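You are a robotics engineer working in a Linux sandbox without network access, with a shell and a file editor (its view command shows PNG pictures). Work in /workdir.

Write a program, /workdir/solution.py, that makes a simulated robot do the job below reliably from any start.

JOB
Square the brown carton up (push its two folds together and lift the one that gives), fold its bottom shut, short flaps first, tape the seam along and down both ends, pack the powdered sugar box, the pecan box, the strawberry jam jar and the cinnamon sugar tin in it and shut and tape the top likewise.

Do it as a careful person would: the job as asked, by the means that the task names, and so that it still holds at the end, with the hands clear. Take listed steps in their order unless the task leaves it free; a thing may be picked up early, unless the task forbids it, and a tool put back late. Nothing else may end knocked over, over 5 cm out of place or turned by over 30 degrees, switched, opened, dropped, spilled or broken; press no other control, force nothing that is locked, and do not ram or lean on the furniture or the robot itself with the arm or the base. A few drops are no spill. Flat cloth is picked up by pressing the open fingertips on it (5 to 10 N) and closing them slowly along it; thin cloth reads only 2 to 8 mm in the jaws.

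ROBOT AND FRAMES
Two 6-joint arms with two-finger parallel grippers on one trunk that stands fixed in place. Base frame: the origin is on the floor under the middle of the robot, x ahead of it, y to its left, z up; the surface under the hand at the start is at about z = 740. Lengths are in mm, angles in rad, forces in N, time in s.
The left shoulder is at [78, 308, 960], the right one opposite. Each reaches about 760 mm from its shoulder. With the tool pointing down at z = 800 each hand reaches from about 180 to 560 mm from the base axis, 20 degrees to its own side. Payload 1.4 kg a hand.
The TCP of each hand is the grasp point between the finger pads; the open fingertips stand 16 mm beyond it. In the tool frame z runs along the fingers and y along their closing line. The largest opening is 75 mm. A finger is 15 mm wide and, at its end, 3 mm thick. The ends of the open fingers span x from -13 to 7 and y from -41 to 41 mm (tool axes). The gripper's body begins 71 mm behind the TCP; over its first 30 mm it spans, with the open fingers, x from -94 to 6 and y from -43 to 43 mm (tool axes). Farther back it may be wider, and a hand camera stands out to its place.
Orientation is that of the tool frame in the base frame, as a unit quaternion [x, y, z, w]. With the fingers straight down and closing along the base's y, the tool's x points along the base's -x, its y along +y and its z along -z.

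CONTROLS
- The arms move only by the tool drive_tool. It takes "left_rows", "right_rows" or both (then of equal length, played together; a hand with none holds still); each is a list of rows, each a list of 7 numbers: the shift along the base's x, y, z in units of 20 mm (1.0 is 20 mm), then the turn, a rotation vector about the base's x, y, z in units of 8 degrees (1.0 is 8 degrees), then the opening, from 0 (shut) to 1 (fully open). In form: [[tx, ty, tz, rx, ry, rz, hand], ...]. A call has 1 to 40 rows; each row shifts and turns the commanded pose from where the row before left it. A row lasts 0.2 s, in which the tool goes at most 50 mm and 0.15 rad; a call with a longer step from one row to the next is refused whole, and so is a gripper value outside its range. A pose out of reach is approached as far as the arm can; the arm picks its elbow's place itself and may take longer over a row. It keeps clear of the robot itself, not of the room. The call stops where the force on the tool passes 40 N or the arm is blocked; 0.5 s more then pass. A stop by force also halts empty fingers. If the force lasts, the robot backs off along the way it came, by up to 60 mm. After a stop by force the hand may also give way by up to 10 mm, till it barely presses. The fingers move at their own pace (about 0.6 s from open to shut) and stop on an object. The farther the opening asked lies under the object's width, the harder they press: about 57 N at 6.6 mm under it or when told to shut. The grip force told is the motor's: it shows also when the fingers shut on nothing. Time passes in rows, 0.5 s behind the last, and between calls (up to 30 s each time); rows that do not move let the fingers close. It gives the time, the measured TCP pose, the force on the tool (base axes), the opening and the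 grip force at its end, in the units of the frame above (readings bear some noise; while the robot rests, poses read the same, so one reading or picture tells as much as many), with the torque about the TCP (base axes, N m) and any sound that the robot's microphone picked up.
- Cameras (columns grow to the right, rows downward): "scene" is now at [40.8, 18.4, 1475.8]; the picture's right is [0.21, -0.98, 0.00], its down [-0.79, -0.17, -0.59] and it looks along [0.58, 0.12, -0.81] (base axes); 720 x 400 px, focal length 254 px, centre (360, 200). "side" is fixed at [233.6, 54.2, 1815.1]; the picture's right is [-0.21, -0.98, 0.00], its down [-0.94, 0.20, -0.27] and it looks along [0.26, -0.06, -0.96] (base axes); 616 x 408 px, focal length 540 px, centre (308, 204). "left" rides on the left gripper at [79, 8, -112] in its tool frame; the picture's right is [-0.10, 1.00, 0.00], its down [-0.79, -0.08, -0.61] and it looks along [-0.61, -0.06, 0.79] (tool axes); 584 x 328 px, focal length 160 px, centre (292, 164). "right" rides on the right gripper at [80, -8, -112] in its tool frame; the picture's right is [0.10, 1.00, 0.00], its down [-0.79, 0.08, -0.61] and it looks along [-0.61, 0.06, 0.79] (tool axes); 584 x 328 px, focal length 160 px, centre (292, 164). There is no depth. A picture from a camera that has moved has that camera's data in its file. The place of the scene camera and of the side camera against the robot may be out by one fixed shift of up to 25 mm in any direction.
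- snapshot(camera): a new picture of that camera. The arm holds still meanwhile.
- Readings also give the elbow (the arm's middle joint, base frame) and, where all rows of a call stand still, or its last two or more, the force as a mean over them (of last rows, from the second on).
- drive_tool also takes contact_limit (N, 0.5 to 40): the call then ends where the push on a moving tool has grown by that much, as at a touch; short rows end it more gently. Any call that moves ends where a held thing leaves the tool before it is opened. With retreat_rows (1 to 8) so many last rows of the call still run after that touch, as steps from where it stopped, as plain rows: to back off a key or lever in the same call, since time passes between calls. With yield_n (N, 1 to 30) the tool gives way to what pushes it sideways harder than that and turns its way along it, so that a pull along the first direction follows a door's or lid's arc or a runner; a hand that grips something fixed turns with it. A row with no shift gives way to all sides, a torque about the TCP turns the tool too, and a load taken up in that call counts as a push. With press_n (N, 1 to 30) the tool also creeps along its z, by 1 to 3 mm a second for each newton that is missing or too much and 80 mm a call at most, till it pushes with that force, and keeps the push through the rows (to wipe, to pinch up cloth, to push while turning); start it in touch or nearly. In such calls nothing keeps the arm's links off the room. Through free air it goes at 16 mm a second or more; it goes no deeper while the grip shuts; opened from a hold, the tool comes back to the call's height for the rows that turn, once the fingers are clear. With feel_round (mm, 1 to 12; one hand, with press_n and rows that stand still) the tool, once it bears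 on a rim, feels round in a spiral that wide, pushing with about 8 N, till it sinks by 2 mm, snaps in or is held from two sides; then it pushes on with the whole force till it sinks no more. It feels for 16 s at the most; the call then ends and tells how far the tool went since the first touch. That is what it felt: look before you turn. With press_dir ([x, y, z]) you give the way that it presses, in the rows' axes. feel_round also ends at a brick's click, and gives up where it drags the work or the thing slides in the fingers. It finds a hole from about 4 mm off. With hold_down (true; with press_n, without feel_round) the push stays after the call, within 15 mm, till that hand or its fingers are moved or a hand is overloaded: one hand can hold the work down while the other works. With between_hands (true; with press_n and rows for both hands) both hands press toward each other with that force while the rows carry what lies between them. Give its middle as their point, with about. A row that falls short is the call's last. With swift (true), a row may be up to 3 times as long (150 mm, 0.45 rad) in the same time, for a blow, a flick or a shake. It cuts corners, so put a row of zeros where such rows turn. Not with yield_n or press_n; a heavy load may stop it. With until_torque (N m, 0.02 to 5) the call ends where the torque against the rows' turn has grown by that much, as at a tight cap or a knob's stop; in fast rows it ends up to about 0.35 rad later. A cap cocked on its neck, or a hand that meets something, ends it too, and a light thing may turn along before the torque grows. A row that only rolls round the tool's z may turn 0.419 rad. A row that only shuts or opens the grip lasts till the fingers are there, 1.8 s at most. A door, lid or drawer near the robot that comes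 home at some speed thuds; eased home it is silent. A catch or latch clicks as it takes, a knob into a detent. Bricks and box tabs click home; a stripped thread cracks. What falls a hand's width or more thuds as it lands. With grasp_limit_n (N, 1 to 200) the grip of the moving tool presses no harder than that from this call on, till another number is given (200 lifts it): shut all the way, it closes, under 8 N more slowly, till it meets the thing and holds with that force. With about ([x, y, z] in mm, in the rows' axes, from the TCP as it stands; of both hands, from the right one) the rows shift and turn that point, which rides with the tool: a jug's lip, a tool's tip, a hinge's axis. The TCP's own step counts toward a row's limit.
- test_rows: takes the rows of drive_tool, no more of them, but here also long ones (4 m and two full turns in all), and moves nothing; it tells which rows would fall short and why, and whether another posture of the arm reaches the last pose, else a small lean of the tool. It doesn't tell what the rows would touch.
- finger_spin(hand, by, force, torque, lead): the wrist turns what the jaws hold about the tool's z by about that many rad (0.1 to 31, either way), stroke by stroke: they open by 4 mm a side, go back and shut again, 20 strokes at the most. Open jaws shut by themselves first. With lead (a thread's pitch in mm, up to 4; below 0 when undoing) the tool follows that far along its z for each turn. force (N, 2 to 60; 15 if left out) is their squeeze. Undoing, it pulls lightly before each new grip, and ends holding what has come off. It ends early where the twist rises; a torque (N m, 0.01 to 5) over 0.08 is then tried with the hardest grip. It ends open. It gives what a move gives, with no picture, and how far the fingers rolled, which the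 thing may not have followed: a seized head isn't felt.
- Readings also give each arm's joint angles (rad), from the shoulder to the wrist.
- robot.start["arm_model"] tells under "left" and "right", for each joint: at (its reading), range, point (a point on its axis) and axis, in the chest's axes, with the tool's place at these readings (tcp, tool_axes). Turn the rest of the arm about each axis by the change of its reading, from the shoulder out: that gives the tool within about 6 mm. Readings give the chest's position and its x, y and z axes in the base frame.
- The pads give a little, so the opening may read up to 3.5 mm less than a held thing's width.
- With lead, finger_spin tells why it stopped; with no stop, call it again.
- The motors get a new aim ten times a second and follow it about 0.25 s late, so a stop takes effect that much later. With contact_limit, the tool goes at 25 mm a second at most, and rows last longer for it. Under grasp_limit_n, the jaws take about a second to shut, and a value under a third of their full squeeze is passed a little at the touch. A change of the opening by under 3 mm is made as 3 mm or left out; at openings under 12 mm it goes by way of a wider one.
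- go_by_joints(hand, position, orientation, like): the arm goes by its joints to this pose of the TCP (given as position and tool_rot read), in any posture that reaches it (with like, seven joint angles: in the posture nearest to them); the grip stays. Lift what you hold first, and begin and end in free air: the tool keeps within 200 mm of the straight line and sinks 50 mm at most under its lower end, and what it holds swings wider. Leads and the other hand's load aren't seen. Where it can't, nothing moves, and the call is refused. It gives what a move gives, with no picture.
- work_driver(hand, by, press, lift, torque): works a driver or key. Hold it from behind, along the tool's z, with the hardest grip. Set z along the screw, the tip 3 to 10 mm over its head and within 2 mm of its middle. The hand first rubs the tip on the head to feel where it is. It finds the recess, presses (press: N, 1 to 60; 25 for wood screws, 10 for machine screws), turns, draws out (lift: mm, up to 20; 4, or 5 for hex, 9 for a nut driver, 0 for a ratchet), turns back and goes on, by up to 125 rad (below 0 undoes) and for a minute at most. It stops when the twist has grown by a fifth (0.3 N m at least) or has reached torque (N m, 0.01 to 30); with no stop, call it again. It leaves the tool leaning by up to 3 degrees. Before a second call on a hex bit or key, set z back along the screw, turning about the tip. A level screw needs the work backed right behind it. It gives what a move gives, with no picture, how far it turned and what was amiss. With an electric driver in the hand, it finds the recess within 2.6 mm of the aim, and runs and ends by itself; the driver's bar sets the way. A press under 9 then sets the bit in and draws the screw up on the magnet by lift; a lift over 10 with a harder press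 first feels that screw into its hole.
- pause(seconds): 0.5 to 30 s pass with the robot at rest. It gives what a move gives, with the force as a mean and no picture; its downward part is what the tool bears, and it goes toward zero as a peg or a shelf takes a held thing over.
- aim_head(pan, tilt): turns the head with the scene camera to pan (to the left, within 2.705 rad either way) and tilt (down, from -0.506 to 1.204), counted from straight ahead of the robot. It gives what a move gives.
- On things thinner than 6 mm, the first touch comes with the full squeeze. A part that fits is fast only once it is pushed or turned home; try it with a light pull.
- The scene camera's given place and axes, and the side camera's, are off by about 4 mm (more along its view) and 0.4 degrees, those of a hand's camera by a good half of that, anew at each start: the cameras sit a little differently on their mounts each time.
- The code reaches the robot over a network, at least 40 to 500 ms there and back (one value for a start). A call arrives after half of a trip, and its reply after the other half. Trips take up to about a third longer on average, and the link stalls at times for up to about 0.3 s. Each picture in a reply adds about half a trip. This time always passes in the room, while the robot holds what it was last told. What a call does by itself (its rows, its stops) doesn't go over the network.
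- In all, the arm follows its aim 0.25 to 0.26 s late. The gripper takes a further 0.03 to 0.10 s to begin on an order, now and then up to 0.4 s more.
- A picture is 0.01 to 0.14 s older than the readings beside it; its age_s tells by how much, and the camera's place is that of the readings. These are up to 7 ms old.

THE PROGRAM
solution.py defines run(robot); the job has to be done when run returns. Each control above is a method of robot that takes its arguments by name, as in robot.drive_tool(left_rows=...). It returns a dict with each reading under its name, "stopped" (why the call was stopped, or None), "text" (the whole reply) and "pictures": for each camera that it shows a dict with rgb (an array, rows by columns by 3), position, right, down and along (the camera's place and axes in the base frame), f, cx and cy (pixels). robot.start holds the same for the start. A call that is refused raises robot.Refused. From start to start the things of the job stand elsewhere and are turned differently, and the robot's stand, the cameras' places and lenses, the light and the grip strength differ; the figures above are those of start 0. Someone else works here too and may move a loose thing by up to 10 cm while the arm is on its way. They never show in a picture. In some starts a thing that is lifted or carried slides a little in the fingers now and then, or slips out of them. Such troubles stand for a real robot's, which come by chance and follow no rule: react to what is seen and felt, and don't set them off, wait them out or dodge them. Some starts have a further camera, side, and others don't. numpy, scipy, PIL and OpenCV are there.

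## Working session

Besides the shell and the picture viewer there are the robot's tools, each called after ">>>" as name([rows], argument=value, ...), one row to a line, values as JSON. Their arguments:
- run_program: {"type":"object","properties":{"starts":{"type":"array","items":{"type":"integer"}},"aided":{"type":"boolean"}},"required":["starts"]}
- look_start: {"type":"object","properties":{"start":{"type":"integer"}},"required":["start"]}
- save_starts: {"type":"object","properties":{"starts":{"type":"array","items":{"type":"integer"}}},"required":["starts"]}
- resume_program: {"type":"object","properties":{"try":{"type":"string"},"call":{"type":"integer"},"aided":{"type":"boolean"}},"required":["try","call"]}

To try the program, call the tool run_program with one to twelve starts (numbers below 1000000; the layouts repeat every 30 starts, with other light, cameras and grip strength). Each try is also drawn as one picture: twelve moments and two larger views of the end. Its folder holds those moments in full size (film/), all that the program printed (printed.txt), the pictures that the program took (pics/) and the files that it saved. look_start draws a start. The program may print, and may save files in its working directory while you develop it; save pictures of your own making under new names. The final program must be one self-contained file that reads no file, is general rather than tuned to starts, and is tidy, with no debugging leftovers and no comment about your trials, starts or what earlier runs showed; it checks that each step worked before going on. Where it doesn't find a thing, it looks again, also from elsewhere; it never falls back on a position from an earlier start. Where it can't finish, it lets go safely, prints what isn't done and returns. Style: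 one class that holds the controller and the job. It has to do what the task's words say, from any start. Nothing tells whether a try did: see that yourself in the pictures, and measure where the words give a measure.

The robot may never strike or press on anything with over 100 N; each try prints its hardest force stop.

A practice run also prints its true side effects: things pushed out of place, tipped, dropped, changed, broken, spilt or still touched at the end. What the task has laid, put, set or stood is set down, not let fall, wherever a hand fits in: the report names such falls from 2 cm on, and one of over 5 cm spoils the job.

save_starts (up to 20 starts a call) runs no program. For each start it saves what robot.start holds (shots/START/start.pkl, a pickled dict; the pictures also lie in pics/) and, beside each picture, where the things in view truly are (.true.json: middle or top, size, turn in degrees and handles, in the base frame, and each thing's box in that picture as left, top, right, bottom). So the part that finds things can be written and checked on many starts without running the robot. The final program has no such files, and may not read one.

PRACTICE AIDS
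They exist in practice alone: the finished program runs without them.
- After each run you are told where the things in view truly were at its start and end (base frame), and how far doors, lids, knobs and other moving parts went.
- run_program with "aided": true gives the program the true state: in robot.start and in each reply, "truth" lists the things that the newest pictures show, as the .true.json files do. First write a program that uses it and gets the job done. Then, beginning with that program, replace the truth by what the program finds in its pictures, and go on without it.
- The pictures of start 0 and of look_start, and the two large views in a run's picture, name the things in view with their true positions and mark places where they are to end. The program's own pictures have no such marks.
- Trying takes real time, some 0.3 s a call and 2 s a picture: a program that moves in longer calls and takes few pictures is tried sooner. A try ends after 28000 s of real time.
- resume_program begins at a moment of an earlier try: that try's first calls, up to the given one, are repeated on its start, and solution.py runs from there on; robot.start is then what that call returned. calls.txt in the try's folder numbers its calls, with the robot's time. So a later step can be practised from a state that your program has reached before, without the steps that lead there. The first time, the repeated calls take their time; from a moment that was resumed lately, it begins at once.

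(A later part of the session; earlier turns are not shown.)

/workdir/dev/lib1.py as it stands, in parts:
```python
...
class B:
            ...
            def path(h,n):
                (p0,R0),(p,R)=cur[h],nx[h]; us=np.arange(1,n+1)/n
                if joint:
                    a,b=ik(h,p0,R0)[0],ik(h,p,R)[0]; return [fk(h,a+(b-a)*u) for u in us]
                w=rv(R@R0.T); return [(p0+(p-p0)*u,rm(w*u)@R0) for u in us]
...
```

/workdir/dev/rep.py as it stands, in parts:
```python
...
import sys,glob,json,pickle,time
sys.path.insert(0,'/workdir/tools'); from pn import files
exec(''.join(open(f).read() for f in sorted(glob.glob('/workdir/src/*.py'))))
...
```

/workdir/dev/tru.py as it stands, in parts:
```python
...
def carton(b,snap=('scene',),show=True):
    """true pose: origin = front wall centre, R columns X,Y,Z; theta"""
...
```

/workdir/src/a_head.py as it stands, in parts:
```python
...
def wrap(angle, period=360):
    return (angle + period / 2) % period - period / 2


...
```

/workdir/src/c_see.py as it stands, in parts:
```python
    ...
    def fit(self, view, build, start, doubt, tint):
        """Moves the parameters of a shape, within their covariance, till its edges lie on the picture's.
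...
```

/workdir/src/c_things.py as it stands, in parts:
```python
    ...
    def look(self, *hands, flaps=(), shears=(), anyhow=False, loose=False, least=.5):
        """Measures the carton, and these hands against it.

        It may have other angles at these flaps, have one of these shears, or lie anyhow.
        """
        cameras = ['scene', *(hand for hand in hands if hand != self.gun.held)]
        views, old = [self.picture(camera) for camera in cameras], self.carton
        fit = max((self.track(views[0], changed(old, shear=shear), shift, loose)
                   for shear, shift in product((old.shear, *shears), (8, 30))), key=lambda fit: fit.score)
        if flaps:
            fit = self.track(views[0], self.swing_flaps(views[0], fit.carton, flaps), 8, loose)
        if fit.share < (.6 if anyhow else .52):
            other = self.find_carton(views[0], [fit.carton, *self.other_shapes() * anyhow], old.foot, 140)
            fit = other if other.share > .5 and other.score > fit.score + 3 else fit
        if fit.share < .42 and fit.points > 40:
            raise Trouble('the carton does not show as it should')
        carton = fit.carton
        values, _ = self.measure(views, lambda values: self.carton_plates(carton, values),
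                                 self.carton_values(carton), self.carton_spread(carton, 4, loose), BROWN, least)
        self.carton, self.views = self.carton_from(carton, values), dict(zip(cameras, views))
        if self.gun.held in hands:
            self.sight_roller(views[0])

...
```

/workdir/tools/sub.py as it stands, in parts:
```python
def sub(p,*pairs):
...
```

```bash
cd /workdir; grep -v "let_go\|take_gun\|set_gun" runs/108_start40/log.txt | cut -c1-170 | sed -n 1,75p
```

```text
== tape the bottom 0 (call 282)
  #291 look s53 l74 r59 l(-129,-43,154)d(1,0,-1) r(133,-8,146)d(5,-4,-1) err(9,1,0,-2) 
#293 bring_to_spot:8 l(-106,-41,158) e(-2,1,-1) F(3,0,-1) w0 r(116,-1,152) e(12,-1,1) F(-2,1,-3) w0 | c 449,-220,126 yaw -67 th 92 
#294 bring_to_spot:9 l(-105,-41,159) e(-1,1,1) F(5,1,0) w0 r(113,-3,151) e(9,-3,1) F(-6,0,-2) w0 | c 449,-220,126 yaw -67 th 92 
#295 bring_to_spot:10 l(-104,-68,160) e(1,2,2) F(4,1,0) w0 r(106,-1,154) e(10,0,3) F(-6,-1,-2) w0 | c 434,-219,128 yaw -59 th 92 
  #296 look s50 err(11,0,0,-3) 
  #297 look s51 err(11,0,1,-3) 
  #299 look s54 err(9,0,0,-2) 
  #303 look s54 r71 r(200,48,151)d(0,1,-4) err(9,0,0,-1) 
   tape scene {} ...#########
   tape scene {'end': -1} ...
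   tape right {'end': 1} ###
  #311 look s51 l69 r62 l(-37,103,157)d(5,5,-1) r(-1,-105,155)d(0,-5,4) err(9,1,0,-1) 
#313 bring_to_spot:8 l(-41,83,157) e(1,9,-2) F(0,-1,0) w0 r(2,-81,150) e(2,-7,-1) F(-1,2,-3) w0 | c 438,-218,126 yaw -60 th 92 
#314 bring_to_spot:9 l(-41,80,156) e(1,6,-3) F(1,-5,-1) w0 r(1,-79,151) e(1,-5,1) F(-2,6,-4) w0 | c 438,-218,127 yaw -59 th 92 
#315 bring_to_spot:10 l(-80,-41,157) e(-1,1,-2) F(5,1,-1) w0 r(71,-8,153) e(0,-5,3) F(-5,0,-3) w0 | c 428,-214,126 yaw -145 th 92 
  #316 look s58 err(0,8,0,0) 
#317 bring_to_spot:19 l(34,-73,157) e(8,-1,-2) F(-2,0,2) w0 r(13,79,154) e(-2,-2,3) F(1,-4,-1) w0 | c 426,-217,127 yaw -144 th 92 
  #318 look s59 err(0,9,-1,0) 
#319 bring_to_spot:19 l(20,-74,156) e(12,-2,-2) F(-2,0,2) w0 r(16,81,155) e(-2,-1,4) F(0,-4,-2) w0 | c 430,-219,127 yaw -150 th 92 
  #321 look s62 err(-1,9,0,1) 
  #330 look s56 l71 r61 l(-137,-37,158)d(-6,3,-1) r(134,-1,156)d(4,1,4) err(-1,9,0,0) 
!! TROUBLE the carton is not where it was
== find the carton again 0 (call 334)
  #335 look s57 err(-1,9,0,1) n=84/90 f=72/90
== tape the bottom 1 (call 335)
  #343 look s52 l70 r62 l(131,36,157)d(2,-4,-2) r(-135,2,155)d(-4,0,4) err(2,-9,0,0) 
#345 bring_to_spot:8 l(110,42,156) e(6,0,-3) F(-1,0,0) w0 r(-111,0,150) e(-7,0,-1) F(2,1,-4) w0 | c 434,-217,126 yaw -152 th 92 
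#346 bring_to_spot:9 l(107,42,155) e(3,0,-3) F(-4,-1,0) w0 r(-110,0,150) e(-6,0,0) F(7,1,-4) w0 | c 434,-217,127 yaw -152 th 92 
#347 bring_to_spot:10 l(-43,105,157) e(2,0,-2) F(1,-5,-1) w0 r(-5,-104,154) e(-5,-2,3) F(1,5,-4) w0 | c 428,-217,126 yaw -58 th 92 
  #348 look s53 err(-7,0,1,0) 
#349 bring_to_spot:19 l(103,32,157) e(1,7,-2) F(-1,-1,1) w0 r(-110,12,154) e(1,0,4) F(4,0,-1) w0 | c 426,-217,126 yaw -58 th 92 
  #350 look s50 err(-7,0,0,0) 
#351 bring_to_spot:19 l(100,20,156) e(1,9,-3) F(-2,-1,1) w0 r(-115,14,155) e(-1,-1,4) F(5,0,-1) w0 | c 431,-220,126 yaw -61 th 92 
  #353 look s53 err(-7,-1,0,-1) 
  #357 look s55 r72 r(201,52,161)d(-2,1,-1) err(7,1,0,-1) 
   tape scene {} #########...
   tape scene {'end': -1} ###
   tape right {'end': 1} ...
  #362 look_at tape  r79/71 d(4,1,-3) (6,5,1)
  #364 look_at tape  r77/69 d(0,0,-1) (6,4,1)
  #369 hold (-1,-3,-2) (1,-2,-2)
  #374 look s53 l66 r(148,-1,-16)d(3,0,2) l(-146,-2,155)d(-4,0,-1) R(137,-4,-9) err(7,1,0,0) 
#376 roll_end:4 l(-112,2,153) e(-1,2,-4) F(1,0,-1) w0 r(127,-3,-15) e(5,-3,3) F(-1,2,-2) w22 R(115,-8,-8) | c 434,-220,126 yaw -62 th 92 
  #377 look s55 r(128,-3,-15)d(1,0,1) R(115,-8,-8) err(6,1,0,1) 
#378 roll_end:6 l(-109,1,149) e(-5,1,-8) F(1,0,0) w0 r(130,2,-17) e(15,0,2) F(-1,2,-3) w22 R(115,0,-9) | c 436,-222,126 yaw -63 th 92 
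#379 roll_end:7 l(-107,1,152) e(-3,1,-5) F(7,0,0) w0 r(121,1,-16) e(6,-2,2) F(-7,2,-3) w22 R(115,0,-11) | c 439,-222,126 yaw -66 th 92   >>heard: rip
  #380 look s55 r(121,2,-14)d(3,-2,2) R(115,0,-11) err(6,2,0,1) 
#381 roll_end:10 r(123,0,-30) e(8,-1,4) F(-7,2,-3) w22 R(115,3,-31) | c 441,-223,126 yaw -67 th 92   >>heard: rip
  #382 look s55 r(119,1,-32)d(-2,0,-2) R(115,3,-31) err(6,2,0,1) 
#383 roll_end:13 r(121,-1,-50) e(6,-1,0) F(-7,0,-2) w22 R(114,1,-48) | c 444,-224,129 yaw -68 th 92   >>heard: rip
#384 roll_end:14 l(-117,-2,156) e(2,-2,-1) F(-1,0,1) w0 r(135,-2,-40) e(0,-2,2) F(0,1,-2) w22 R(116,0,-38) | c 448,-227,126 yaw -69 th 92 
#385 roll_end:16 l(-162,-2,158) e(2,-2,1) F(-1,0,0) w0 r(125,-3,66) e(0,-3,6) F(-1,3,-4) w22 R(108,-4,67) | c 448,-227,126 yaw -69 th 92   >>heard: snap
  #386 look s59 R(111,-5,67) err(8,2,0,-1) 
   tape scene {} .
  #387 hold (-2,-4,-2) (1,-1,-2)
  #392 look s58 r(90,7,44)d(-4,4,-1) R(85,5,48) err(8,2,0,-1) 
#394 roll_seam:6 r(89,-8,4) e(-6,-12,-7) F(0,1,-6) w22 R(83,-9,10) | c 448,-227,126 yaw -69 th 92   >>heard: rip
  #395 look s58 r(91,-7,4)d(0,1,0) R(83,-9,10) err(6,2,0,-1) 
#396 roll_seam:9 r(28,-6,3) e(-12,-15,-8) F(-1,3,-9) w22 R(18,-9,10) | c 448,-227,126 yaw -69 th 92   >>heard: rip, rip
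  #397 look s57 r(27,-6,3)d(0,0,0) R(18,-9,10) err(8,2,0,-1) 
#398 roll_seam:10 r(-25,-2,3) e(-10,-15,-8) F(-1,3,-9) w22 R(-35,-5,10) | c 448,-227,126 yaw -69 th 92   >>heard: rip, rip
#399 roll_seam:11 r(126,6,60) e(1,-3,0) F(0,2,-3) w22 R(118,3,64) | c 448,-227,126 yaw -69 th 92   >>heard: snap
  #400 look s58 R(118,3,64) err(8,2,0,-1) 
   tape scene {} ##
== tape the bottom 2 (call 407)
  #416 look s56 l70 r59 l(-129,-45,154)d(0,-2,-4) r(131,-7,146)d(2,-4,-2) err(8,2,0,-1) 
#418 bring_to_spot:8 l(-107,-40,158) e(-3,2,0) F(6,1,-3) w0 r(113,-3,151) e(9,-3,1) F(-2,1,-3) w0 | c 450,-228,126 yaw -68 th 92 
#419 bring_to_spot:9 l(-106,-39,159) e(-2,3,1) F(9,1,-3) w0 r(110,-5,152) e(6,-5,1) F(-6,0,-1) w0 | c 449,-228,127 yaw -69 th 92 
#420 bring_to_spot:10 l(-112,-65,160) e(0,4,2) F(6,1,-2) w0 r(99,-5,154) e(10,-6,3) F(-6,0,-3) w0 | c 433,-222,128 yaw -61 th 92 
  #421 look s54 err(8,1,0,-1) 
  #422 look s54 err(9,1,0,-1) 
  #424 look s54 err(8,1,0,-2) 
  #428 look s53 r69 r(197,50,152)d(-1,2,-2) err(8,1,0,-1) 
   tape scene {} ############
```

```bash
cd /workdir; cat src/d_open.py
```

```text
    # ------------------------------------------------------------------ the carton's frame

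    def at(self, x, y, z):
        """A point of the carton's frame, z above the table."""
        return self.carton.foot + rot_z(self.carton.yaw) @ vec(x, y, z)

    def along(self, x, y, z):
        return rot_z(self.carton.yaw) @ vec(x, y, z)

    def tool(self, heading, tilt, camera):
        """A tool's axes, with headings counted from the carton's X."""
        return rot_z(self.carton.yaw) @ tool(heading, tilt, camera)

    def place_of(self, hand):
        """Where a hand's working point is, in the carton's frame."""
        return (self.where(hand) - self.carton.foot) @ rot_z(self.carton.yaw)

    def miss(self, hand):
        """How far a hand's working point is off its aim, in the carton's axes."""
        return (self.where(hand) - self.aim(hand).point) @ rot_z(self.carton.yaw)

    def astray(self, shift, turn):
        """Whether the carton is farther than this off the work spot."""
        return np.linalg.norm(self.carton.foot - self.spot.foot) > shift or abs(self.carton.yaw - self.spot.yaw) > turn

    def carton_blocks(self):
        carton, axes = self.carton, rot_z(self.carton.yaw)
        if carton.hinge:
            top = carton.hinge + 6 + FLAP * max(0, *map(cos, carton.flaps.values()))
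            return [block(carton.foot, axes, (-104, -74, 0), (104, 74, top))]
        side, deep = axes @ rot_y(-carton.shear), 4 + 30 * sin(carton.shear)
        return [block(self.at(-102, 0, 4), side, (0, -127, -deep), (WIDTH, 127, 4)),
                block(self.at(102, 0, 4), side, (0, -127, -4), (WIDTH, 127, deep)),
                block(self.at(-102, 0, 4) + side[:, 0] * WIDTH, axes, (0, -127, -deep), (LENGTH, 127, 4))]

    # ------------------------------------------------------------------ squaring up

    def choose_backstop(self):
        """The left fingertips on the table at the left fold, their edge as high as its crease."""
        blocks = self.room(carton=False)[1:] + [
            block(self.carton.foot, rot_z(self.carton.yaw), (-88, -127, 0), (100, 127, 150)),
            block(ZERO, LEVEL, (0, -900, 600), (1200, 900, TABLE - 10))]
        options = ((None, [way(self.at(x, 0, 0), self.tool(heading, tilt, heading + side), TIP, 0,
                               self.along(push, 0, -5)) for x, push in ((-120, 0), (-104, 18))])
                   for tilt, (heading, side) in product(
                       (44, 38, 50), ((20, -90), (35, -90), (5, -90), (50, -90), (-10, 90), (-25, 90))))
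        return self.choose('left', options, blocks, enough=14)

    def on_fold(self, start, shear, force):
        """Carries the right fold from a waypoint on it to this shear; the hand rights itself on the way."""
        rise = self.along(cos(shear) - cos(start.shear), 0, sin(shear) - sin(start.shear)) * 140
        righting = np.cross(start.rot[:, 2], self.tool(100, start.lean, 0)[:, 2])
        turn = unit(righting) * math.degrees(math.asin(np.linalg.norm(righting)))
        return moved(start, rise, rot=turned(turn * np.interp(shear, (65, 115), (0, 1))) @ start.rot,
                     force=self.along(force[0], 0, force[1]))

    def choose_pusher(self, wider=0):
        """The right fingers at the right fold: one on the table, the other as high as the crease."""
        shear = self.carton.shear

        def ways(tilt, heading, lean):
            grip = 8.6 / sin(tilt) - 6 + wider
            start = way(self.at(102 + 140 * cos(shear), 0, 3 + 140 * sin(shear)),
                        self.tool(heading, tilt, heading + 90), (4, grip / 2 + 1.5, 16), grip)
            start = moved(start, shear=shear, lean=lean)
            return [moved(start, self.along(20, 0, 0)), self.on_fold(start, shear + 8, (-22, 0)),
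                    self.on_fold(start, 65, (-7, -3)), self.on_fold(start, 100, (-3, -10)),
                    self.on_fold(start, 135, (-2, -10))]

        options = ((option, ways(*option)) for option in product((30, 24, 36), (170, 150, 130, 115), (6, 16, 26)))
        return self.choose('right', options, self.room(carton=False)[1:], enough=12)

    def flap_pinch(self, place, axes, slant, x, back=0., dip=5., grip=0.):
        """The left fingers on the near flap of a wall that has this middle, in a tube with these axes."""
        rot = rot_z(slant) @ rot_y(dip) @ frame(vec(1, 0, 0), vec(0, 1, 0))
        return way(place + axes @ (vec(x, -113, 0) - rot[:, 2] * back), axes @ rot, grip=grip)

    def raising(self, u, slant, x, dip, back=0., grip=0., lift=25.):
        """The left fingers on the tube, this share of the way from where it lies to standing on the spot."""
        middle = self.at(140 * cos(self.carton.shear if self.carton.shear > 70 else 85), 0, 0)
        high = (57.5 if self.sealed else 127) * sin(90 * u) + 74 * cos(90 * u) + lift
        axes = rot_z(self.carton.yaw + wrap(self.spot.yaw - self.carton.yaw) * u) @ rot_x(-90 * u)
        place = middle + (self.spot.foot - middle) * u ** .7 + UP * high + axes[:, 2] * 72
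        return self.flap_pinch(place, axes, slant, x, back, dip * (1 - u) + back / 28, grip)

    def on_far_flap(self, back):
        """The open left fingers round the standing tube's far flap, or so far before it."""
        place = self.at(70 * cos(self.carton.shear), 2 + 70 * sin(self.carton.shear), self.carton.hinge - 51.5)
        return self.flap_pinch(place, rot_z(self.carton.yaw) @ rot_x(-90), 30, -45, back, 0, 60)

    def choose_pinch(self):
        """The left hand's grasp of the lying tube, slanted enough for the lower finger to pass the side flap."""
        options = (((slant, x, dip), [self.raising(0, slant, x, dip, 85, 60, 0), self.raising(0, slant, x, dip, lift=0),
                                      *(self.raising(u, slant, x, dip) for u in (.25, .5, 1))])
                   for dip, (x, slant) in product((5, 14, 20), ((-35, 30), (-35, 37), (-15, 25), (-50, 37))))
        return self.choose('left', options, self.room(carton=False)[1:], enough=10)

    def outline(self):
        return np.array([self.at(x, y, 5) for x in range(-100, 241, 34) for y in range(-127, 128, 42)])

    def rate_place(self, floor):
        """How well the flat carton can be opened, bent over and stood up where it lies."""
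        leaning = np.array([self.at(-104 - z, y, z) for z in (10, 30, 50) for y in range(-127, 128, 32)])
        others = self.room(carton=False)[1:]
        worth = min(self.gaps(self.outline(), others).min() + 4, self.gaps(leaning, others).min() - 8,
                    min(self.at(-120, 0, 0)[0], self.at(272, 0, 0)[0]) - self.edge - 10,
                    self.carton.foot[0] - max(self.edge + 70, 375), 34 - abs(self.carton.yaw + 86))
        for rating in (lambda: self.choose_backstop()[0], lambda: self.choose_pusher()[0], lambda: self.best_push()[0] + 6):
            if worth > floor:
                worth = min(worth, rating())
        return worth

    def as_if(self, shift, turn, question, *arguments):
        """Answers a question about the carton as if it were shifted and turned."""
        home = self.carton
        self.carton = changed(home, foot=home.foot + shift, yaw=home.yaw + turn)
        answer = question(*arguments)
        self.carton = home
        return answer

    def slide_path(self, shift, turn):
        """How well the carton can be slid so far, clear of other things, and the first stops (shift, turn).

        It turns on the spot, and only where the left hand can pin it.
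        """
        others, best = self.room(carton=False)[1:], (-1e9, None)
        now = min(10, self.gaps(self.outline(), others).min())
        for via in (ZERO, shift, shift * vec(1, 0, 0), shift * vec(0, 1, 0), shift / 2):
            stops = np.array([(0, 0, 0, 0), (*via, 0), (*via, turn), (*shift, turn)])
            places = np.vstack([np.linspace(a, b, 5)[1:] for a, b in zip(stops, stops[1:]) if (a != b).any()])
            worth = self.gaps(np.vstack([self.as_if(p[:3], p[3], self.outline) for p in places]), others).min() - now + 15
            if turn and worth > best[0]:
                worth = min(worth, self.as_if(via, 0, self.choose_press, 'left', -55, [(ZERO, turn)])[0] + 5)
            if worth > best[0]:
                best = (worth, [(via, 0), (shift, 0)] if not turn else [(via, 0)] if via.any() else [(ZERO, turn)])
            if worth >= 14:
                break
        return best

    def choose_press(self, hand, x, path):
        """Fingertips over the flat carton, on it, and on it at each stop of a slide."""
        spots = [self.as_if(*stop, self.at, x, -25, 6) for stop in [(ZERO, 0), *path]]
        heading = -45 if hand == 'left' else 10
        options = ((None, [way(p, tool(heading, tilt, heading + 180), TIP, 0)
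                           for p in (spots[0] + UP * 40, *spots)]) for tilt in range(0, 49, 8))
        return self.choose(hand, options, self.room(carton=False)[1:], enough=12)

    def better_place(self):
        """The shortest slide of the flat carton that leaves room and reach for both hands."""
        yaw, best = self.carton.yaw, (min(14, self.rate_place(-1e9)), None)
        turns = {0, *(wrap(goal - yaw) for goal in (-103, -88) if abs(goal - yaw) > 8)}
        moves = [(2 + math.hypot(x, y) / 80 + abs(turn) / 14, vec(x, y, 0), turn)
                 for x, y, turn in product(range(-125, 51, 25), range(-150, 126, 25), turns) if x or y or turn]
        for cost, shift, turn in sorted(moves, key=lambda move: move[0]):
            if 14 - cost <= best[0]:
                break
            worth = min(14, self.as_if(shift, turn, self.rate_place, best[0] + cost))
            if worth - cost > best[0]:
                clear, path = self.slide_path(shift, turn)
                if min(worth, clear) - cost > best[0]:
                    best = (min(worth, clear) - cost, path)
        return best[1]

    def slide_flat(self, path):
        """Slides the flat carton through stops (shift, turn) under the right fingertips; to turn it, under both."""
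        plans = {hand: self.choose_press(hand, x, path)[2]
                 for hand, x in ({'left': -55, 'right': 150} if path[-1][1] else {'right': 60}).items()}
        old, press, ways = self.carton, -4.5 * UP, {}
        self.line_up(**{hand: plan[0] for hand, plan in plans.items()})
        for hand, plan in plans.items():
            stops = [self.carried(w, old) for w in plan[1:]]
            ways[hand] = [stops[0], way(force=press)]
            for a, b in zip(stops, stops[1:]):
                slide = b.point - a.point
                ways[hand] += [way(force=press + 3.5 * slide / max(10, np.linalg.norm(slide))), b]
            ways[hand].append(way(force=press))
        self.go(8, **ways)
        self.carton = changed(self.carton, foot=self.carton.foot + path[-1][0], yaw=self.carton.yaw + path[-1][1])
        self.let_go(**{hand: UP * 50 for hand in plans})
        self.park(*plans)
        self.look()

    def skim(self, **moves):
        """Feels for the table with these hands (waypoint, shift), and skims over it; anew, lower, if one rides up."""
        self.go(6, **{hand: [moved(w, -3 * UP, force=ZERO), way(force=-2.5 * UP)] for hand, (w, _) in moves.items()})
        for hand in [*moves] * 3:
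            if self.miss(hand)[2] < -3.5:
                self.step(hand, -8 * UP, 4)
        level = {hand: moved(w, UP * (self.where(hand) - w.point)[2], force=ZERO) for hand, (w, _) in moves.items()}
        for up in (2, -3, -7):
            self.go(5, **{hand: [moved(w, UP * 2), moved(w, UP * up), moved(w, UP * up + moves[hand][1]),
                                 moved(w, moves[hand][1], force=-4 * UP)] for hand, w in level.items()})
            level = {hand: w for hand, w in level.items() if self.where(hand)[2] > w.point[2] + 2}
            if not level:
                return

    def push_folds(self, push, wider):
        """Pushes the two folds together, lifts the right one as it gives, and bends the tube over."""
        stop, pusher, old = moved(self.choose_backstop()[2][0], force=ZERO), self.choose_pusher(wider)[2][0], self.carton
        for up in (55, 22):
            self.line_up(left=moved(stop, UP * up), right=moved(pusher, UP * up))
            stop, pusher, old = self.carried(stop, old), self.carried(pusher, old), self.carton
        if pusher.shear < 12:
            self.skim(left=(stop, self.along(20, 0, 0)), right=(pusher, self.along(-26, 0, 0)))
        else:
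            self.skim(left=(stop, self.along(18, 0, 0)))
            self.go(5, right=[moved(pusher, UP * 4), moved(pusher, self.along(-24, 0, 4))])

        def carry(*stages):
            """Takes the fold through (shear, push, press); tells how much it lags behind the last."""
            self.go(6, left=[way(force=self.along(min(14, .7 * push), 0, -5)) for _, push, _ in stages],
                    right=[self.on_fold(start, max(shear, start.shear), (-push, -press))
                           for shear, push, press in stages])
            return self.miss('right')[0]

        start = moved(pusher, self.along(-22, 0, 0))
        carry((0, 10 if pusher.shear < 12 else 5, 1))
        start = moved(start, self.where('right') - start.point)
        if start.shear < 12 and (carry((10, 10, 0), (10, push, 0), (10, push, 0)) < -30
                                 or carry((17, 15, 0), (25, 12, 1), (45, 8.5, 2)) > 10):
            carry((3, 7, 0))
        elif carry((60, 7, 3), (75, 6, 4), (90, 4.5, 6), (92, 3.5, 11)) > 22:
            carry((40, 0, 0))
        else:
            return self.bend_over(start, stop)
        self.let_go(left=self.along(-20, 0, 50), right=self.along(40, 0, 45))

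    def bend_over(self, start, stop):
        """Presses the upright tube's corner far past square, so that it springs back to square."""
        start = moved(start, self.along(self.miss('right')[0] / 2, 0, 0))
        self.go(15, left=[way(force=ZERO), moved(stop, self.along(-10, 0, 70))])
        self.carton.shear = 88
        self.park('left')
        self.go(7, right=[self.on_fold(start, shear, (push, -10))
                          for shear, push in ((105, -3), (120, -2), (130, -1.5), (137, -1.5))])
        self.go(7, right=[self.on_fold(start, shear, (-1, -3)) for shear in (128, 115, 100)])
        self.let_go(right=self.along(15, 0, 50))

    def square_up(self):
        """Slides the flat carton to where both hands can work on it, and opens it to a square tube."""
        for _ in range(6):
            path = self.carton.shear < 12 and self.better_place()
            if not path:
                break
            self.slide_flat(path)
        self.push_folds(*((19, 0), (22, 0), (24, -4), (24, 4))[self.attempt % 4])
        self.park(*HANDS)
        self.carton.shear = 88
        self.look(shears=(FLAT, 20, 35, 50, 65, 78), anyhow=True)

    def pinch_flap(self):
        self.go(rows=4, left=way(grip=0), squeeze=200)
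        if not .8 < self.width('left') < 7:
            raise Trouble('the left fingers have missed the flap')

    def best_push(self):
        """How well the left hand can take the tube after a push away from the robot, and that push."""
        def rating():
            far_end = np.array([self.at(x, y, 5) for x in (-104, 0, 104) for y in (0, 60, 127)])
            return min(12, self.gaps(far_end, self.room(carton=False)[1:]).min(), self.choose_pinch()[0])

        best = (-1e9, 0)
        for by in (0, 35, 60, 90, 120):
            if best[0] < 12 - by / 20:
                best = max(best, (self.as_if(self.along(0, by, 0), 0, rating) - by / 20, by))
        return best

    def push_tube(self):
        """Pushes the lying tube away from the robot, if the left arm has no room to take it there."""
        by = self.best_push()[1]
        if by:
            x, z = 70 * cos(self.carton.shear), 140 * sin(self.carton.shear) - 8
            stops = (-150, z + 55), (-150, z), (by - 132, z), (by - 148, z), (by - 148, z + 55)
            options = ((None, [way(self.at(x, *stop), self.tool(-90, tilt, camera), TIP, 0) for stop in stops])
                       for tilt, camera in product((0, 8, -8, 16), (0, 180)))
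            old, ways = self.carton, self.choose('right', options, self.room(carton=False)[1:], enough=12)[2]
            self.line_up(right=ways[0])
            self.go(7, right=[self.carried(w, old) for w in ways[1:]])
            self.carton = changed(self.carton, foot=self.at(0, by, 0))
            self.park('right')
            self.look()

    def raise_tube(self):
        """Takes the lying carton by its upper near flap and stands it on the work spot, near end up."""
        self.find_things(self.picture('scene'), 40)
        self.choose_spot()
        self.push_tube()
        hinge, pinch = HINGE_UPRIGHT if self.sealed else HINGE_INVERTED, self.choose_pinch()[1]
        self.line_up(left=self.raising(0, *pinch, 85, 60, 0))
        self.go(8, left=self.raising(0, *pinch, 0, 60, 0))
        self.pinch_flap()
        self.arm['left'].bias = self.arm['left'].bias - UP * max(0, self.miss('left')[2])
        self.go(12, left=[self.raising(u, *pinch) for u in np.linspace(0, 1, 7)])
        self.go(5, left=self.raising(1, *pinch, lift=5))
        self.carton = changed(self.carton, foot=self.spot.foot, yaw=self.spot.yaw, shear=85, hinge=hinge)
        self.look(loose=True, shears=(55, 70), anyhow=True)
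        if not self.carton.hinge:
            raise Trouble('the carton does not stand')

    def stands_ready(self):
        """Whether the carton stands square near the work spot, or the work on its flaps has begun."""
        carton = self.carton
        begun = self.sealed or carton.hinge and max(carton.flaps.values()) > 30
        return begun or carton.hinge and carton.shear > 78 and not self.astray(70, 18)

    def stand_up(self):
        """Sets the carton square on the work spot, holding it by its far flap."""
        if self.carton.hinge:
            self.line_up(left=self.on_far_flap(85))
            self.go(8, left=self.on_far_flap(0))
            self.pinch_flap()
        else:
            self.raise_tube()
        if self.astray(10, 4):
            held = self.aim('left')
            goal = self.as_if(self.spot.foot - self.carton.foot, self.spot.yaw - self.carton.yaw,
                              self.carried, held, self.carton)
            self.go(5, left=[moved(held, UP * 22), moved(goal, UP * 22), goal])
            self.carton = changed(self.carton, foot=self.spot.foot, yaw=self.spot.yaw)
            self.look(loose=True)
        for _ in range(2):
            if self.carton.shear < 85:
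                self.pull_square()
                self.look(loose=True)
        self.go(rows=4, left=way(grip=50))
        self.step('left', self.along(-50, 0, 60))
        self.park('left')
        self.look(anyhow=True)

    def pull_square(self):
        """While the left hand holds the far flap, the right one draws the near right corner past square."""
        top, x = self.carton.hinge + FLAP, 100 - 45 * cos(self.carton.shear)
        out = 126 + 70 * cos(self.carton.shear)
        stops = [(x - 28, -38, top + 30), (x - 28, -38, top - 22), (out, -42, top - 22), (out - 57, -40, top - 22),
                 (out - 62, -38, top + 30)]
        options = ((None, [way(self.at(*stop), self.tool(heading, tilt, camera), TIP, 0) for stop in stops])
                   for tilt, heading, camera in product((15, 25, 35), (60, 90), (-60, -90, -120)))
        above, *ways = self.choose('right', options, self.hand_blocks('left'), enough=12)[2]
        self.travel('right', above)
        self.go(6, right=ways)
        self.park('right')
```

```bash
cd /workdir; cat src/e_flaps.py src/g_flip.py
```

```text
    # ------------------------------------------------------------------ folding the flaps

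    def on_short_flap(self, side, angle, grip=OPEN, out=0., push=1.):
        """The right hand astride a short flap's crease, its inner finger bearing on the flap.

        While the flap is steep the finger's sloping back cams its edge over, so that the push is
        mostly downward and the light carton stays put.
        """
        inward = vec(-side, 0, 0)
        up_flap, off_flap = (inward * sin(angle) + UP * cos(angle),
                             UP * sin(angle) - inward * cos(angle))
        if angle < 45:
            tip = up_flap * FLAP - unit(inward + UP) * 18
        else:
            tip = up_flap * np.interp(angle, (45, 90), (FLAP - 18, 56))
        tip = vec(side * LENGTH / 2, -30, self.carton.hinge) + tip + off_flap * 3.5 + UP * out
        lean = np.interp(angle, (58, 112), (36, 0))
        rot = rot_y(-side * lean) @ tool(90, np.interp(angle, (45, 130), (14 - 7 * side, 3)), -90)
        slant = np.interp(angle, (0, 55, 90), (16, 20, 0))
        force = (inward * sin(slant) - UP * cos(slant)) * push * np.interp(
            angle, (0, 20, 45, 70, 100, 160), (3.3, 4, 6.5, 7.5, 4, 1.5))
        return way(self.at(*tip), rot_z(self.carton.yaw) @ rot, (-3, side * (grip / 2 + 1.5), 16), grip,
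                   self.along(*force))

    def fold_short(self, side):
        """Folds a short flap far into the carton, so that it springs back to level."""
        name = 'right' if side > 0 else 'left'
        self.line_up(right=self.on_short_flap(side, 0, out=35, push=0))
        self.go(6, right=self.on_short_flap(side, 0, push=0))
        for part in ((12, 25), (35, 45, 60), (75, 95)):
            self.go(5, right=[self.on_short_flap(side, angle) for angle in part])
        if side * self.miss('right')[0] > 18:
            self.let_go(right=UP * 70)
        else:
            farthest = (160, 26) if self.carton.hinge == HINGE_INVERTED else (152, 33)
            self.go(4, right=[self.on_short_flap(side, *stop) for stop in ((120, 56), (140, 44), farthest)])
            self.go(6, right=[self.on_short_flap(side, 140, 42), self.on_short_flap(side, 117, 54, push=0)])
            self.go(10, rows=2, right=[moved(self.on_short_flap(side, angle, OPEN, out, 0), self.along(-10 * side, 0, 0))
                                       for angle, out in ((105, 4), (80, 35), (45, 55))])
            self.carton.flaps[name] = 92
        self.look('right', flaps=[name])
        if self.carton.flaps[name] > 48:
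            self.folded.append(side)

    def open_shorts(self):
        """The sides of the short flaps that are still up; first the one whose push squares the carton."""
        return sorted({-1, 1} - {*self.folded}, key=lambda side: side * (90.5 - self.carton.shear))

    def fold_next_short(self):
        self.return_gun()
        self.centre_open()
        self.fold_short(self.open_shorts()[0])

    def on_long_flap(self, side, angle, back=0., lift=0., grip=0., press=0.):
        """The left fingers round the left end of a long flap that is folded by this angle."""
        fold = rot_x(side * angle)
        point = vec(-85 - back, side * WIDTH / 2, self.carton.hinge + 4 + lift) + fold @ vec(0, 0, 52)
        rot = rot_z(self.carton.yaw) @ rot_y(back / 8 * sin(angle)) @ fold @ tool(0, 82, 180)
        return way(self.at(*point), rot, grip=grip, force=-press * UP)

    def presser(self, y, up, press=0., grip=0., finger=1, x=77.):
        """A right fingertip (1 the farther, -1 the nearer, 0 between them) on the right end of the long flaps."""
        rot = self.tool(100, 16, 195) if x < 100 else self.tool(75, 38, 215)
        side = finger * np.sign(rot[:, 1] @ self.along(0, 1, 0))
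        return way(self.at(x, y, self.carton.hinge + 6 + up), rot, (-3, side * grip / 2, 16), grip, -press * UP)

    def keeper(self, up, press=0., back=0.):
        """The left fingertips on both long flaps, astride the seam."""
        return way(self.at(-60 - back, 0, self.carton.hinge + 6 + up), self.tool(0, 49, 180), (7, 0, 16), 30,
                   -press * UP)

    def on_shorts(self, up, press=0.):
        """The right fingertips, wide open, on the free ends of both short flaps."""
        return way(self.at(0, -35, self.carton.hinge + up), self.tool(90, 14, -90), TIP, OPEN, -press * UP)

    def pinch_long(self, side, **others):
        """Takes a long flap in the left fingers."""
        name = 'far' if side > 0 else 'near'
        self.line_up(left=self.on_long_flap(side, self.carton.flaps[name], 60, grip=44), **others)
        self.go(10, left=self.on_long_flap(side, self.carton.flaps[name], grip=44))
        self.pinch_flap()

    def roll_long(self, side, *stages):
        """Rolls the pinched flap over, stage by stage, and back if it jams."""
        name = 'far' if side > 0 else 'near'
        for angle in (angle for angle in stages if angle > self.carton.flaps[name]):
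            angles = np.linspace(self.carton.flaps[name], angle, 4)
            self.go(10, left=[self.on_long_flap(side, a, press=4.3) for a in angles])
            self.carton.flaps[name] = angle
            if np.linalg.norm(self.miss('left')) > 15:
                self.go(8, left=[self.on_long_flap(side, a) for a in np.linspace(angle, 5, 4)])
                self.carton.flaps[name], self.folded = 5, []
                raise Trouble('a long flap has jammed on the short ones')

    def leave_long(self, side):
        self.go(rows=4, left=self.on_long_flap(side, 72, 0, 3, 16))
        self.go(10, left=self.on_long_flap(side, 72, 55, 3, 16))

    def fold_long(self, side):
        """Folds a long flap, and leaves the right hand pressing on it."""
        self.pinch_long(side, right=self.on_shorts(85) if side > 0 else self.presser(10, 75, x=125))
        if side > 0:
            self.go(8, right=[self.on_shorts(25), self.on_shorts(0, 3)])
            self.roll_long(side, 28, 45)
            self.go(12, right=[self.on_shorts(25), self.on_shorts(95)])
        self.roll_long(side, 45, 74)
        self.look(loose=True)
        self.travel('right', self.presser(10 * side, 55, x=125))
        self.go(10, right=[self.presser(20 * side, *stop) for stop in ((38, 0), (14, 0), (14, 5))])
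        self.leave_long(side)
        self.go(5, right=self.presser(20 * side, 0, 11))
        self.carton.flaps['far' if side > 0 else 'near'] = 88
        self.look()

    def add_near(self):
        """Folds the near flap too; the right hand spreads its fingers from the far flap over both."""
        self.pinch_long(-1)
        self.roll_long(-1, 35, 74)
        self.go(6, right=[self.presser(24, 42, 2, grip) for grip in (0, 14, 30, 44)], rows=2)
        self.go(6, right=[self.presser(-22, 18, 2, 44, -1), self.presser(-22, 12, 8, 44, -1)])
        self.leave_long(-1)
        self.go(5, right=self.presser(0, -5, 16, 44, 0))
        self.go(12, left=[self.on_long_flap(-1, 72, 75, 40, 16), self.keeper(45, back=30)])

    def press_both(self):
        """Folds whichever long flap is still upright, and presses both down from where they spring back to."""
        for side, name in ((1, 'far'), (-1, 'near')):
            if self.carton.flaps[name] < LEANING:
                self.fold_long(side)
                self.let_go(left=self.along(-20, 0, 50), right=UP * 70)
                self.look(flaps=[name])
        self.line_up(right=self.presser(0, 72, 0, 72, 0))
        self.go(4, rows=3, right=[self.presser(0, up, press, grip, 0) for up, press, grip in
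                                  ((38, 0, 72), (26, 5, 66), (14, 10, 54), (-5, 16, 44))])
        self.carton.flaps.update(near=88, far=88)
        self.travel('left', self.keeper(45, back=30))

    def fold_longs(self):
        """Folds both long flaps, the right hand holding each in turn, and leaves the left one on both."""
        if max(self.carton.flaps['near'], self.carton.flaps['far']) < LEANING:
            self.fold_long(1)
            self.add_near()
        else:
            self.press_both()
        self.carton = changed(self.carton, flaps=dict(SHUT), taped=True)
        self.go(12, left=self.keeper(22))
        self.look('left')
        if self.place_of('right')[2] > self.carton.hinge + 20 or abs(self.place_of('right')[1]) > 16:
            raise Trouble('the right fingers are not on both long flaps')
        self.go(5, left=self.keeper(0))
        self.go(rows=5, left=self.keeper(0, 7.2), right=self.presser(0, -5, 0, 44, 0))
        self.go(12, right=[self.presser(0, 25, 0, 44, 0), self.presser(0, 55, 0, 44, x=125)])

    def shut_flaps(self):
        """Folds the long flaps, and tacks them with tape while the left hand keeps them down."""
        self.return_gun()
        self.centre_open()
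        self.fold_longs()
        self.roll_seam(20)
        self.let_go(left=self.along(-60, 0, 60))
        self.look_at_flaps()
        if not self.carton.taped:
            raise Trouble('the long flaps have sprung open')

    # ------------------------------------------------------------------ turning the carton over

    def on_ends(self, y, z, out=0., squeeze=0.):
        """A corner of a fingertip of each hand on the carton's end walls, so that it can swing between them."""
        back = rot_z(np.clip(self.spot.yaw - self.carton.yaw, -12, 12))
        rot = back @ frame(self.along(-.46, .66, -.6), self.along(.15, -.67, -.74))
        finger = -np.sign(rot[:, 1] @ self.along(1, 0, 0)) * (OPEN / 2 + 3)
        return dict(
            left=way(self.at(-104 - out, y, z), back @ self.tool(8, 56, 90), (-9, 0, 16), 0, self.along(squeeze, 0, 0)),
            right=way(self.at(104 + out, y, z), rot, (-9, finger, 16), OPEN, self.along(-squeeze, 0, 0)))

    def between(self, pace, *stages):
        self.go(pace, **{hand: [stage[hand] for stage in stages] for hand in HANDS})

    def on_walls(self, foot, facing, half, out=0., squeeze=0.):
        """A fingertip of each hand on opposite walls; the right one's wall looks toward `facing`."""
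        swing, z = .32 * (facing - self.spot.yaw), self.carton.hinge - 20
        left, right = (foot + rot_z(facing) @ p for p in (vec(-half - out, -42, z), vec(half + out, 0, z - 8)))
        line, heading = unit(right - left) * squeeze, self.spot.yaw + swing
        return dict(left=way(left, tool(heading, 53 + z / 7.5, heading + 180), TIP, 0, line),
                    right=way(right, tool(heading + 135, 33, heading - 45), TIP, 0, -line))

    def bring_to_spot(self, quarters):
        """Slides the shut carton onto the work spot between two fingertips, with a quarter turn or none."""
        carton, spot = self.carton, self.spot
        facing = spot.yaw - 90 * quarters + wrap(carton.yaw - spot.yaw, 90)
        half = 104 if abs(wrap(facing - carton.yaw, 180)) < 45 else 74
        self.line_up(**self.on_walls(carton.foot, facing, half, 26))
        carton = self.carton
        facing += wrap(carton.yaw - facing, 90)
        self.between(5, self.on_walls(carton.foot, facing, half))
        self.go(rows=4, **self.on_walls(carton.foot, facing, half, squeeze=4))
        self.between(7, *(self.on_walls(carton.foot + (spot.foot - carton.foot) * u, facing + (spot.yaw - facing) * u,
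                                        half, squeeze=4) for u in np.linspace(0, 1, 2 + 6 * quarters)[1:]))
        self.carton = changed(carton, foot=spot.foot, yaw=carton.yaw + spot.yaw - facing)
        foot, facing = spot.foot, spot.yaw
        for _ in range(2):
            self.look()
            shift, turn = spot.foot - self.carton.foot, wrap(spot.yaw - self.carton.yaw, 90)
            if 1 < np.linalg.norm(shift) / 14 + abs(turn) / 4 < 8:
                foot, facing = foot + shift, facing + 1.2 * turn
                self.between(4, self.on_walls(foot, facing, half, squeeze=4))
                self.carton = changed(self.carton, foot=spot.foot, yaw=self.carton.yaw + turn)
        self.let_go(left=rot_z(spot.yaw) @ vec(-40, 0, 10), right=rot_z(spot.yaw) @ vec(35, -35, 50))
        self.look()

    def centre_shut(self):
        """Brings the shut carton back to the work spot, lengthwise, if it has strayed."""
        for _ in range(4):
            self.carton.yaw = self.spot.yaw + wrap(self.carton.yaw - self.spot.yaw, 180)
            if not self.astray(20, 6):
                return
            self.bring_to_spot(int(abs(self.carton.yaw - self.spot.yaw) > 45))
        raise Trouble('the carton does not come to the work spot')

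    def take_ends(self, y, z):
        for hand, w in self.on_ends(y - 25, z + 22, 36).items():
            self.travel(hand, w)
        self.between(15, self.on_ends(y, z, 25))
        self.line_up(**self.on_ends(y, z, 25))
        self.between(5, self.on_ends(y, z))
        self.go(rows=6, **self.on_ends(y, z, squeeze=4.5))

    def leave_ends(self, y, z):
        self.go(rows=4, **self.on_ends(y, z))
        self.between(8, self.on_ends(y, z, 22), self.on_ends(-40, max(130, z), 35))
        self.park(*HANDS)

    def centre_open(self):
        """Slides the open carton back to the work spot if it has strayed."""
        z = self.carton.hinge - 30
        for _ in range(2):
            if not self.astray(20, 6):
                return
            if min(self.rate(hand, [w]) for hand, w in self.on_ends(0, z, 25).items()) < 6:
                self.bring_to_spot(0)
            else:
                self.take_ends(0, z)
                self.carton = changed(self.carton, foot=self.spot.foot, yaw=self.spot.yaw)
                self.between(4, self.on_ends(0, z, squeeze=4.5))
                self.leave_ends(0, z)
                self.look()

    def turn_over(self):
        """Lifts the carton below its middle, so that it swings over, and rolls it down on its edge."""
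        if not self.carton.hinge:
            return self.stand_up()
        self.centre_shut()
        self.take_ends(-22, 84)
        self.between(6, self.on_ends(-70, 158, squeeze=4.5))
        for stop in ((-66, 135), (-40, 130), (-10, 119), (22, 98)):
            self.between(4, self.on_ends(*stop, squeeze=4.5))
        self.carton = changed(self.carton, hinge=HINGE_UPRIGHT, flaps=STRAIGHT, under=SHUT, taped=False)
        self.leave_ends(22, 98)
        self.look(anyhow=True)
```

```bash
cd /workdir; cat > /tmp/e.py <<'E'
import sys; sys.path.insert(0,'/workdir/tools')
from sub import sub
sub('src/c_things.py',
 ("""        carton = fit.carton
        values, _ =""","""        carton = fit.carton
        if carton.taped:
            carton.yaw = old.yaw + wrap(carton.yaw - old.yaw, 180)
        values, _ ="""))
E
python3 /tmp/e.py; cp -r src src_109; tools/mk2.sh "bad=6"
```

```text
(no output)
```

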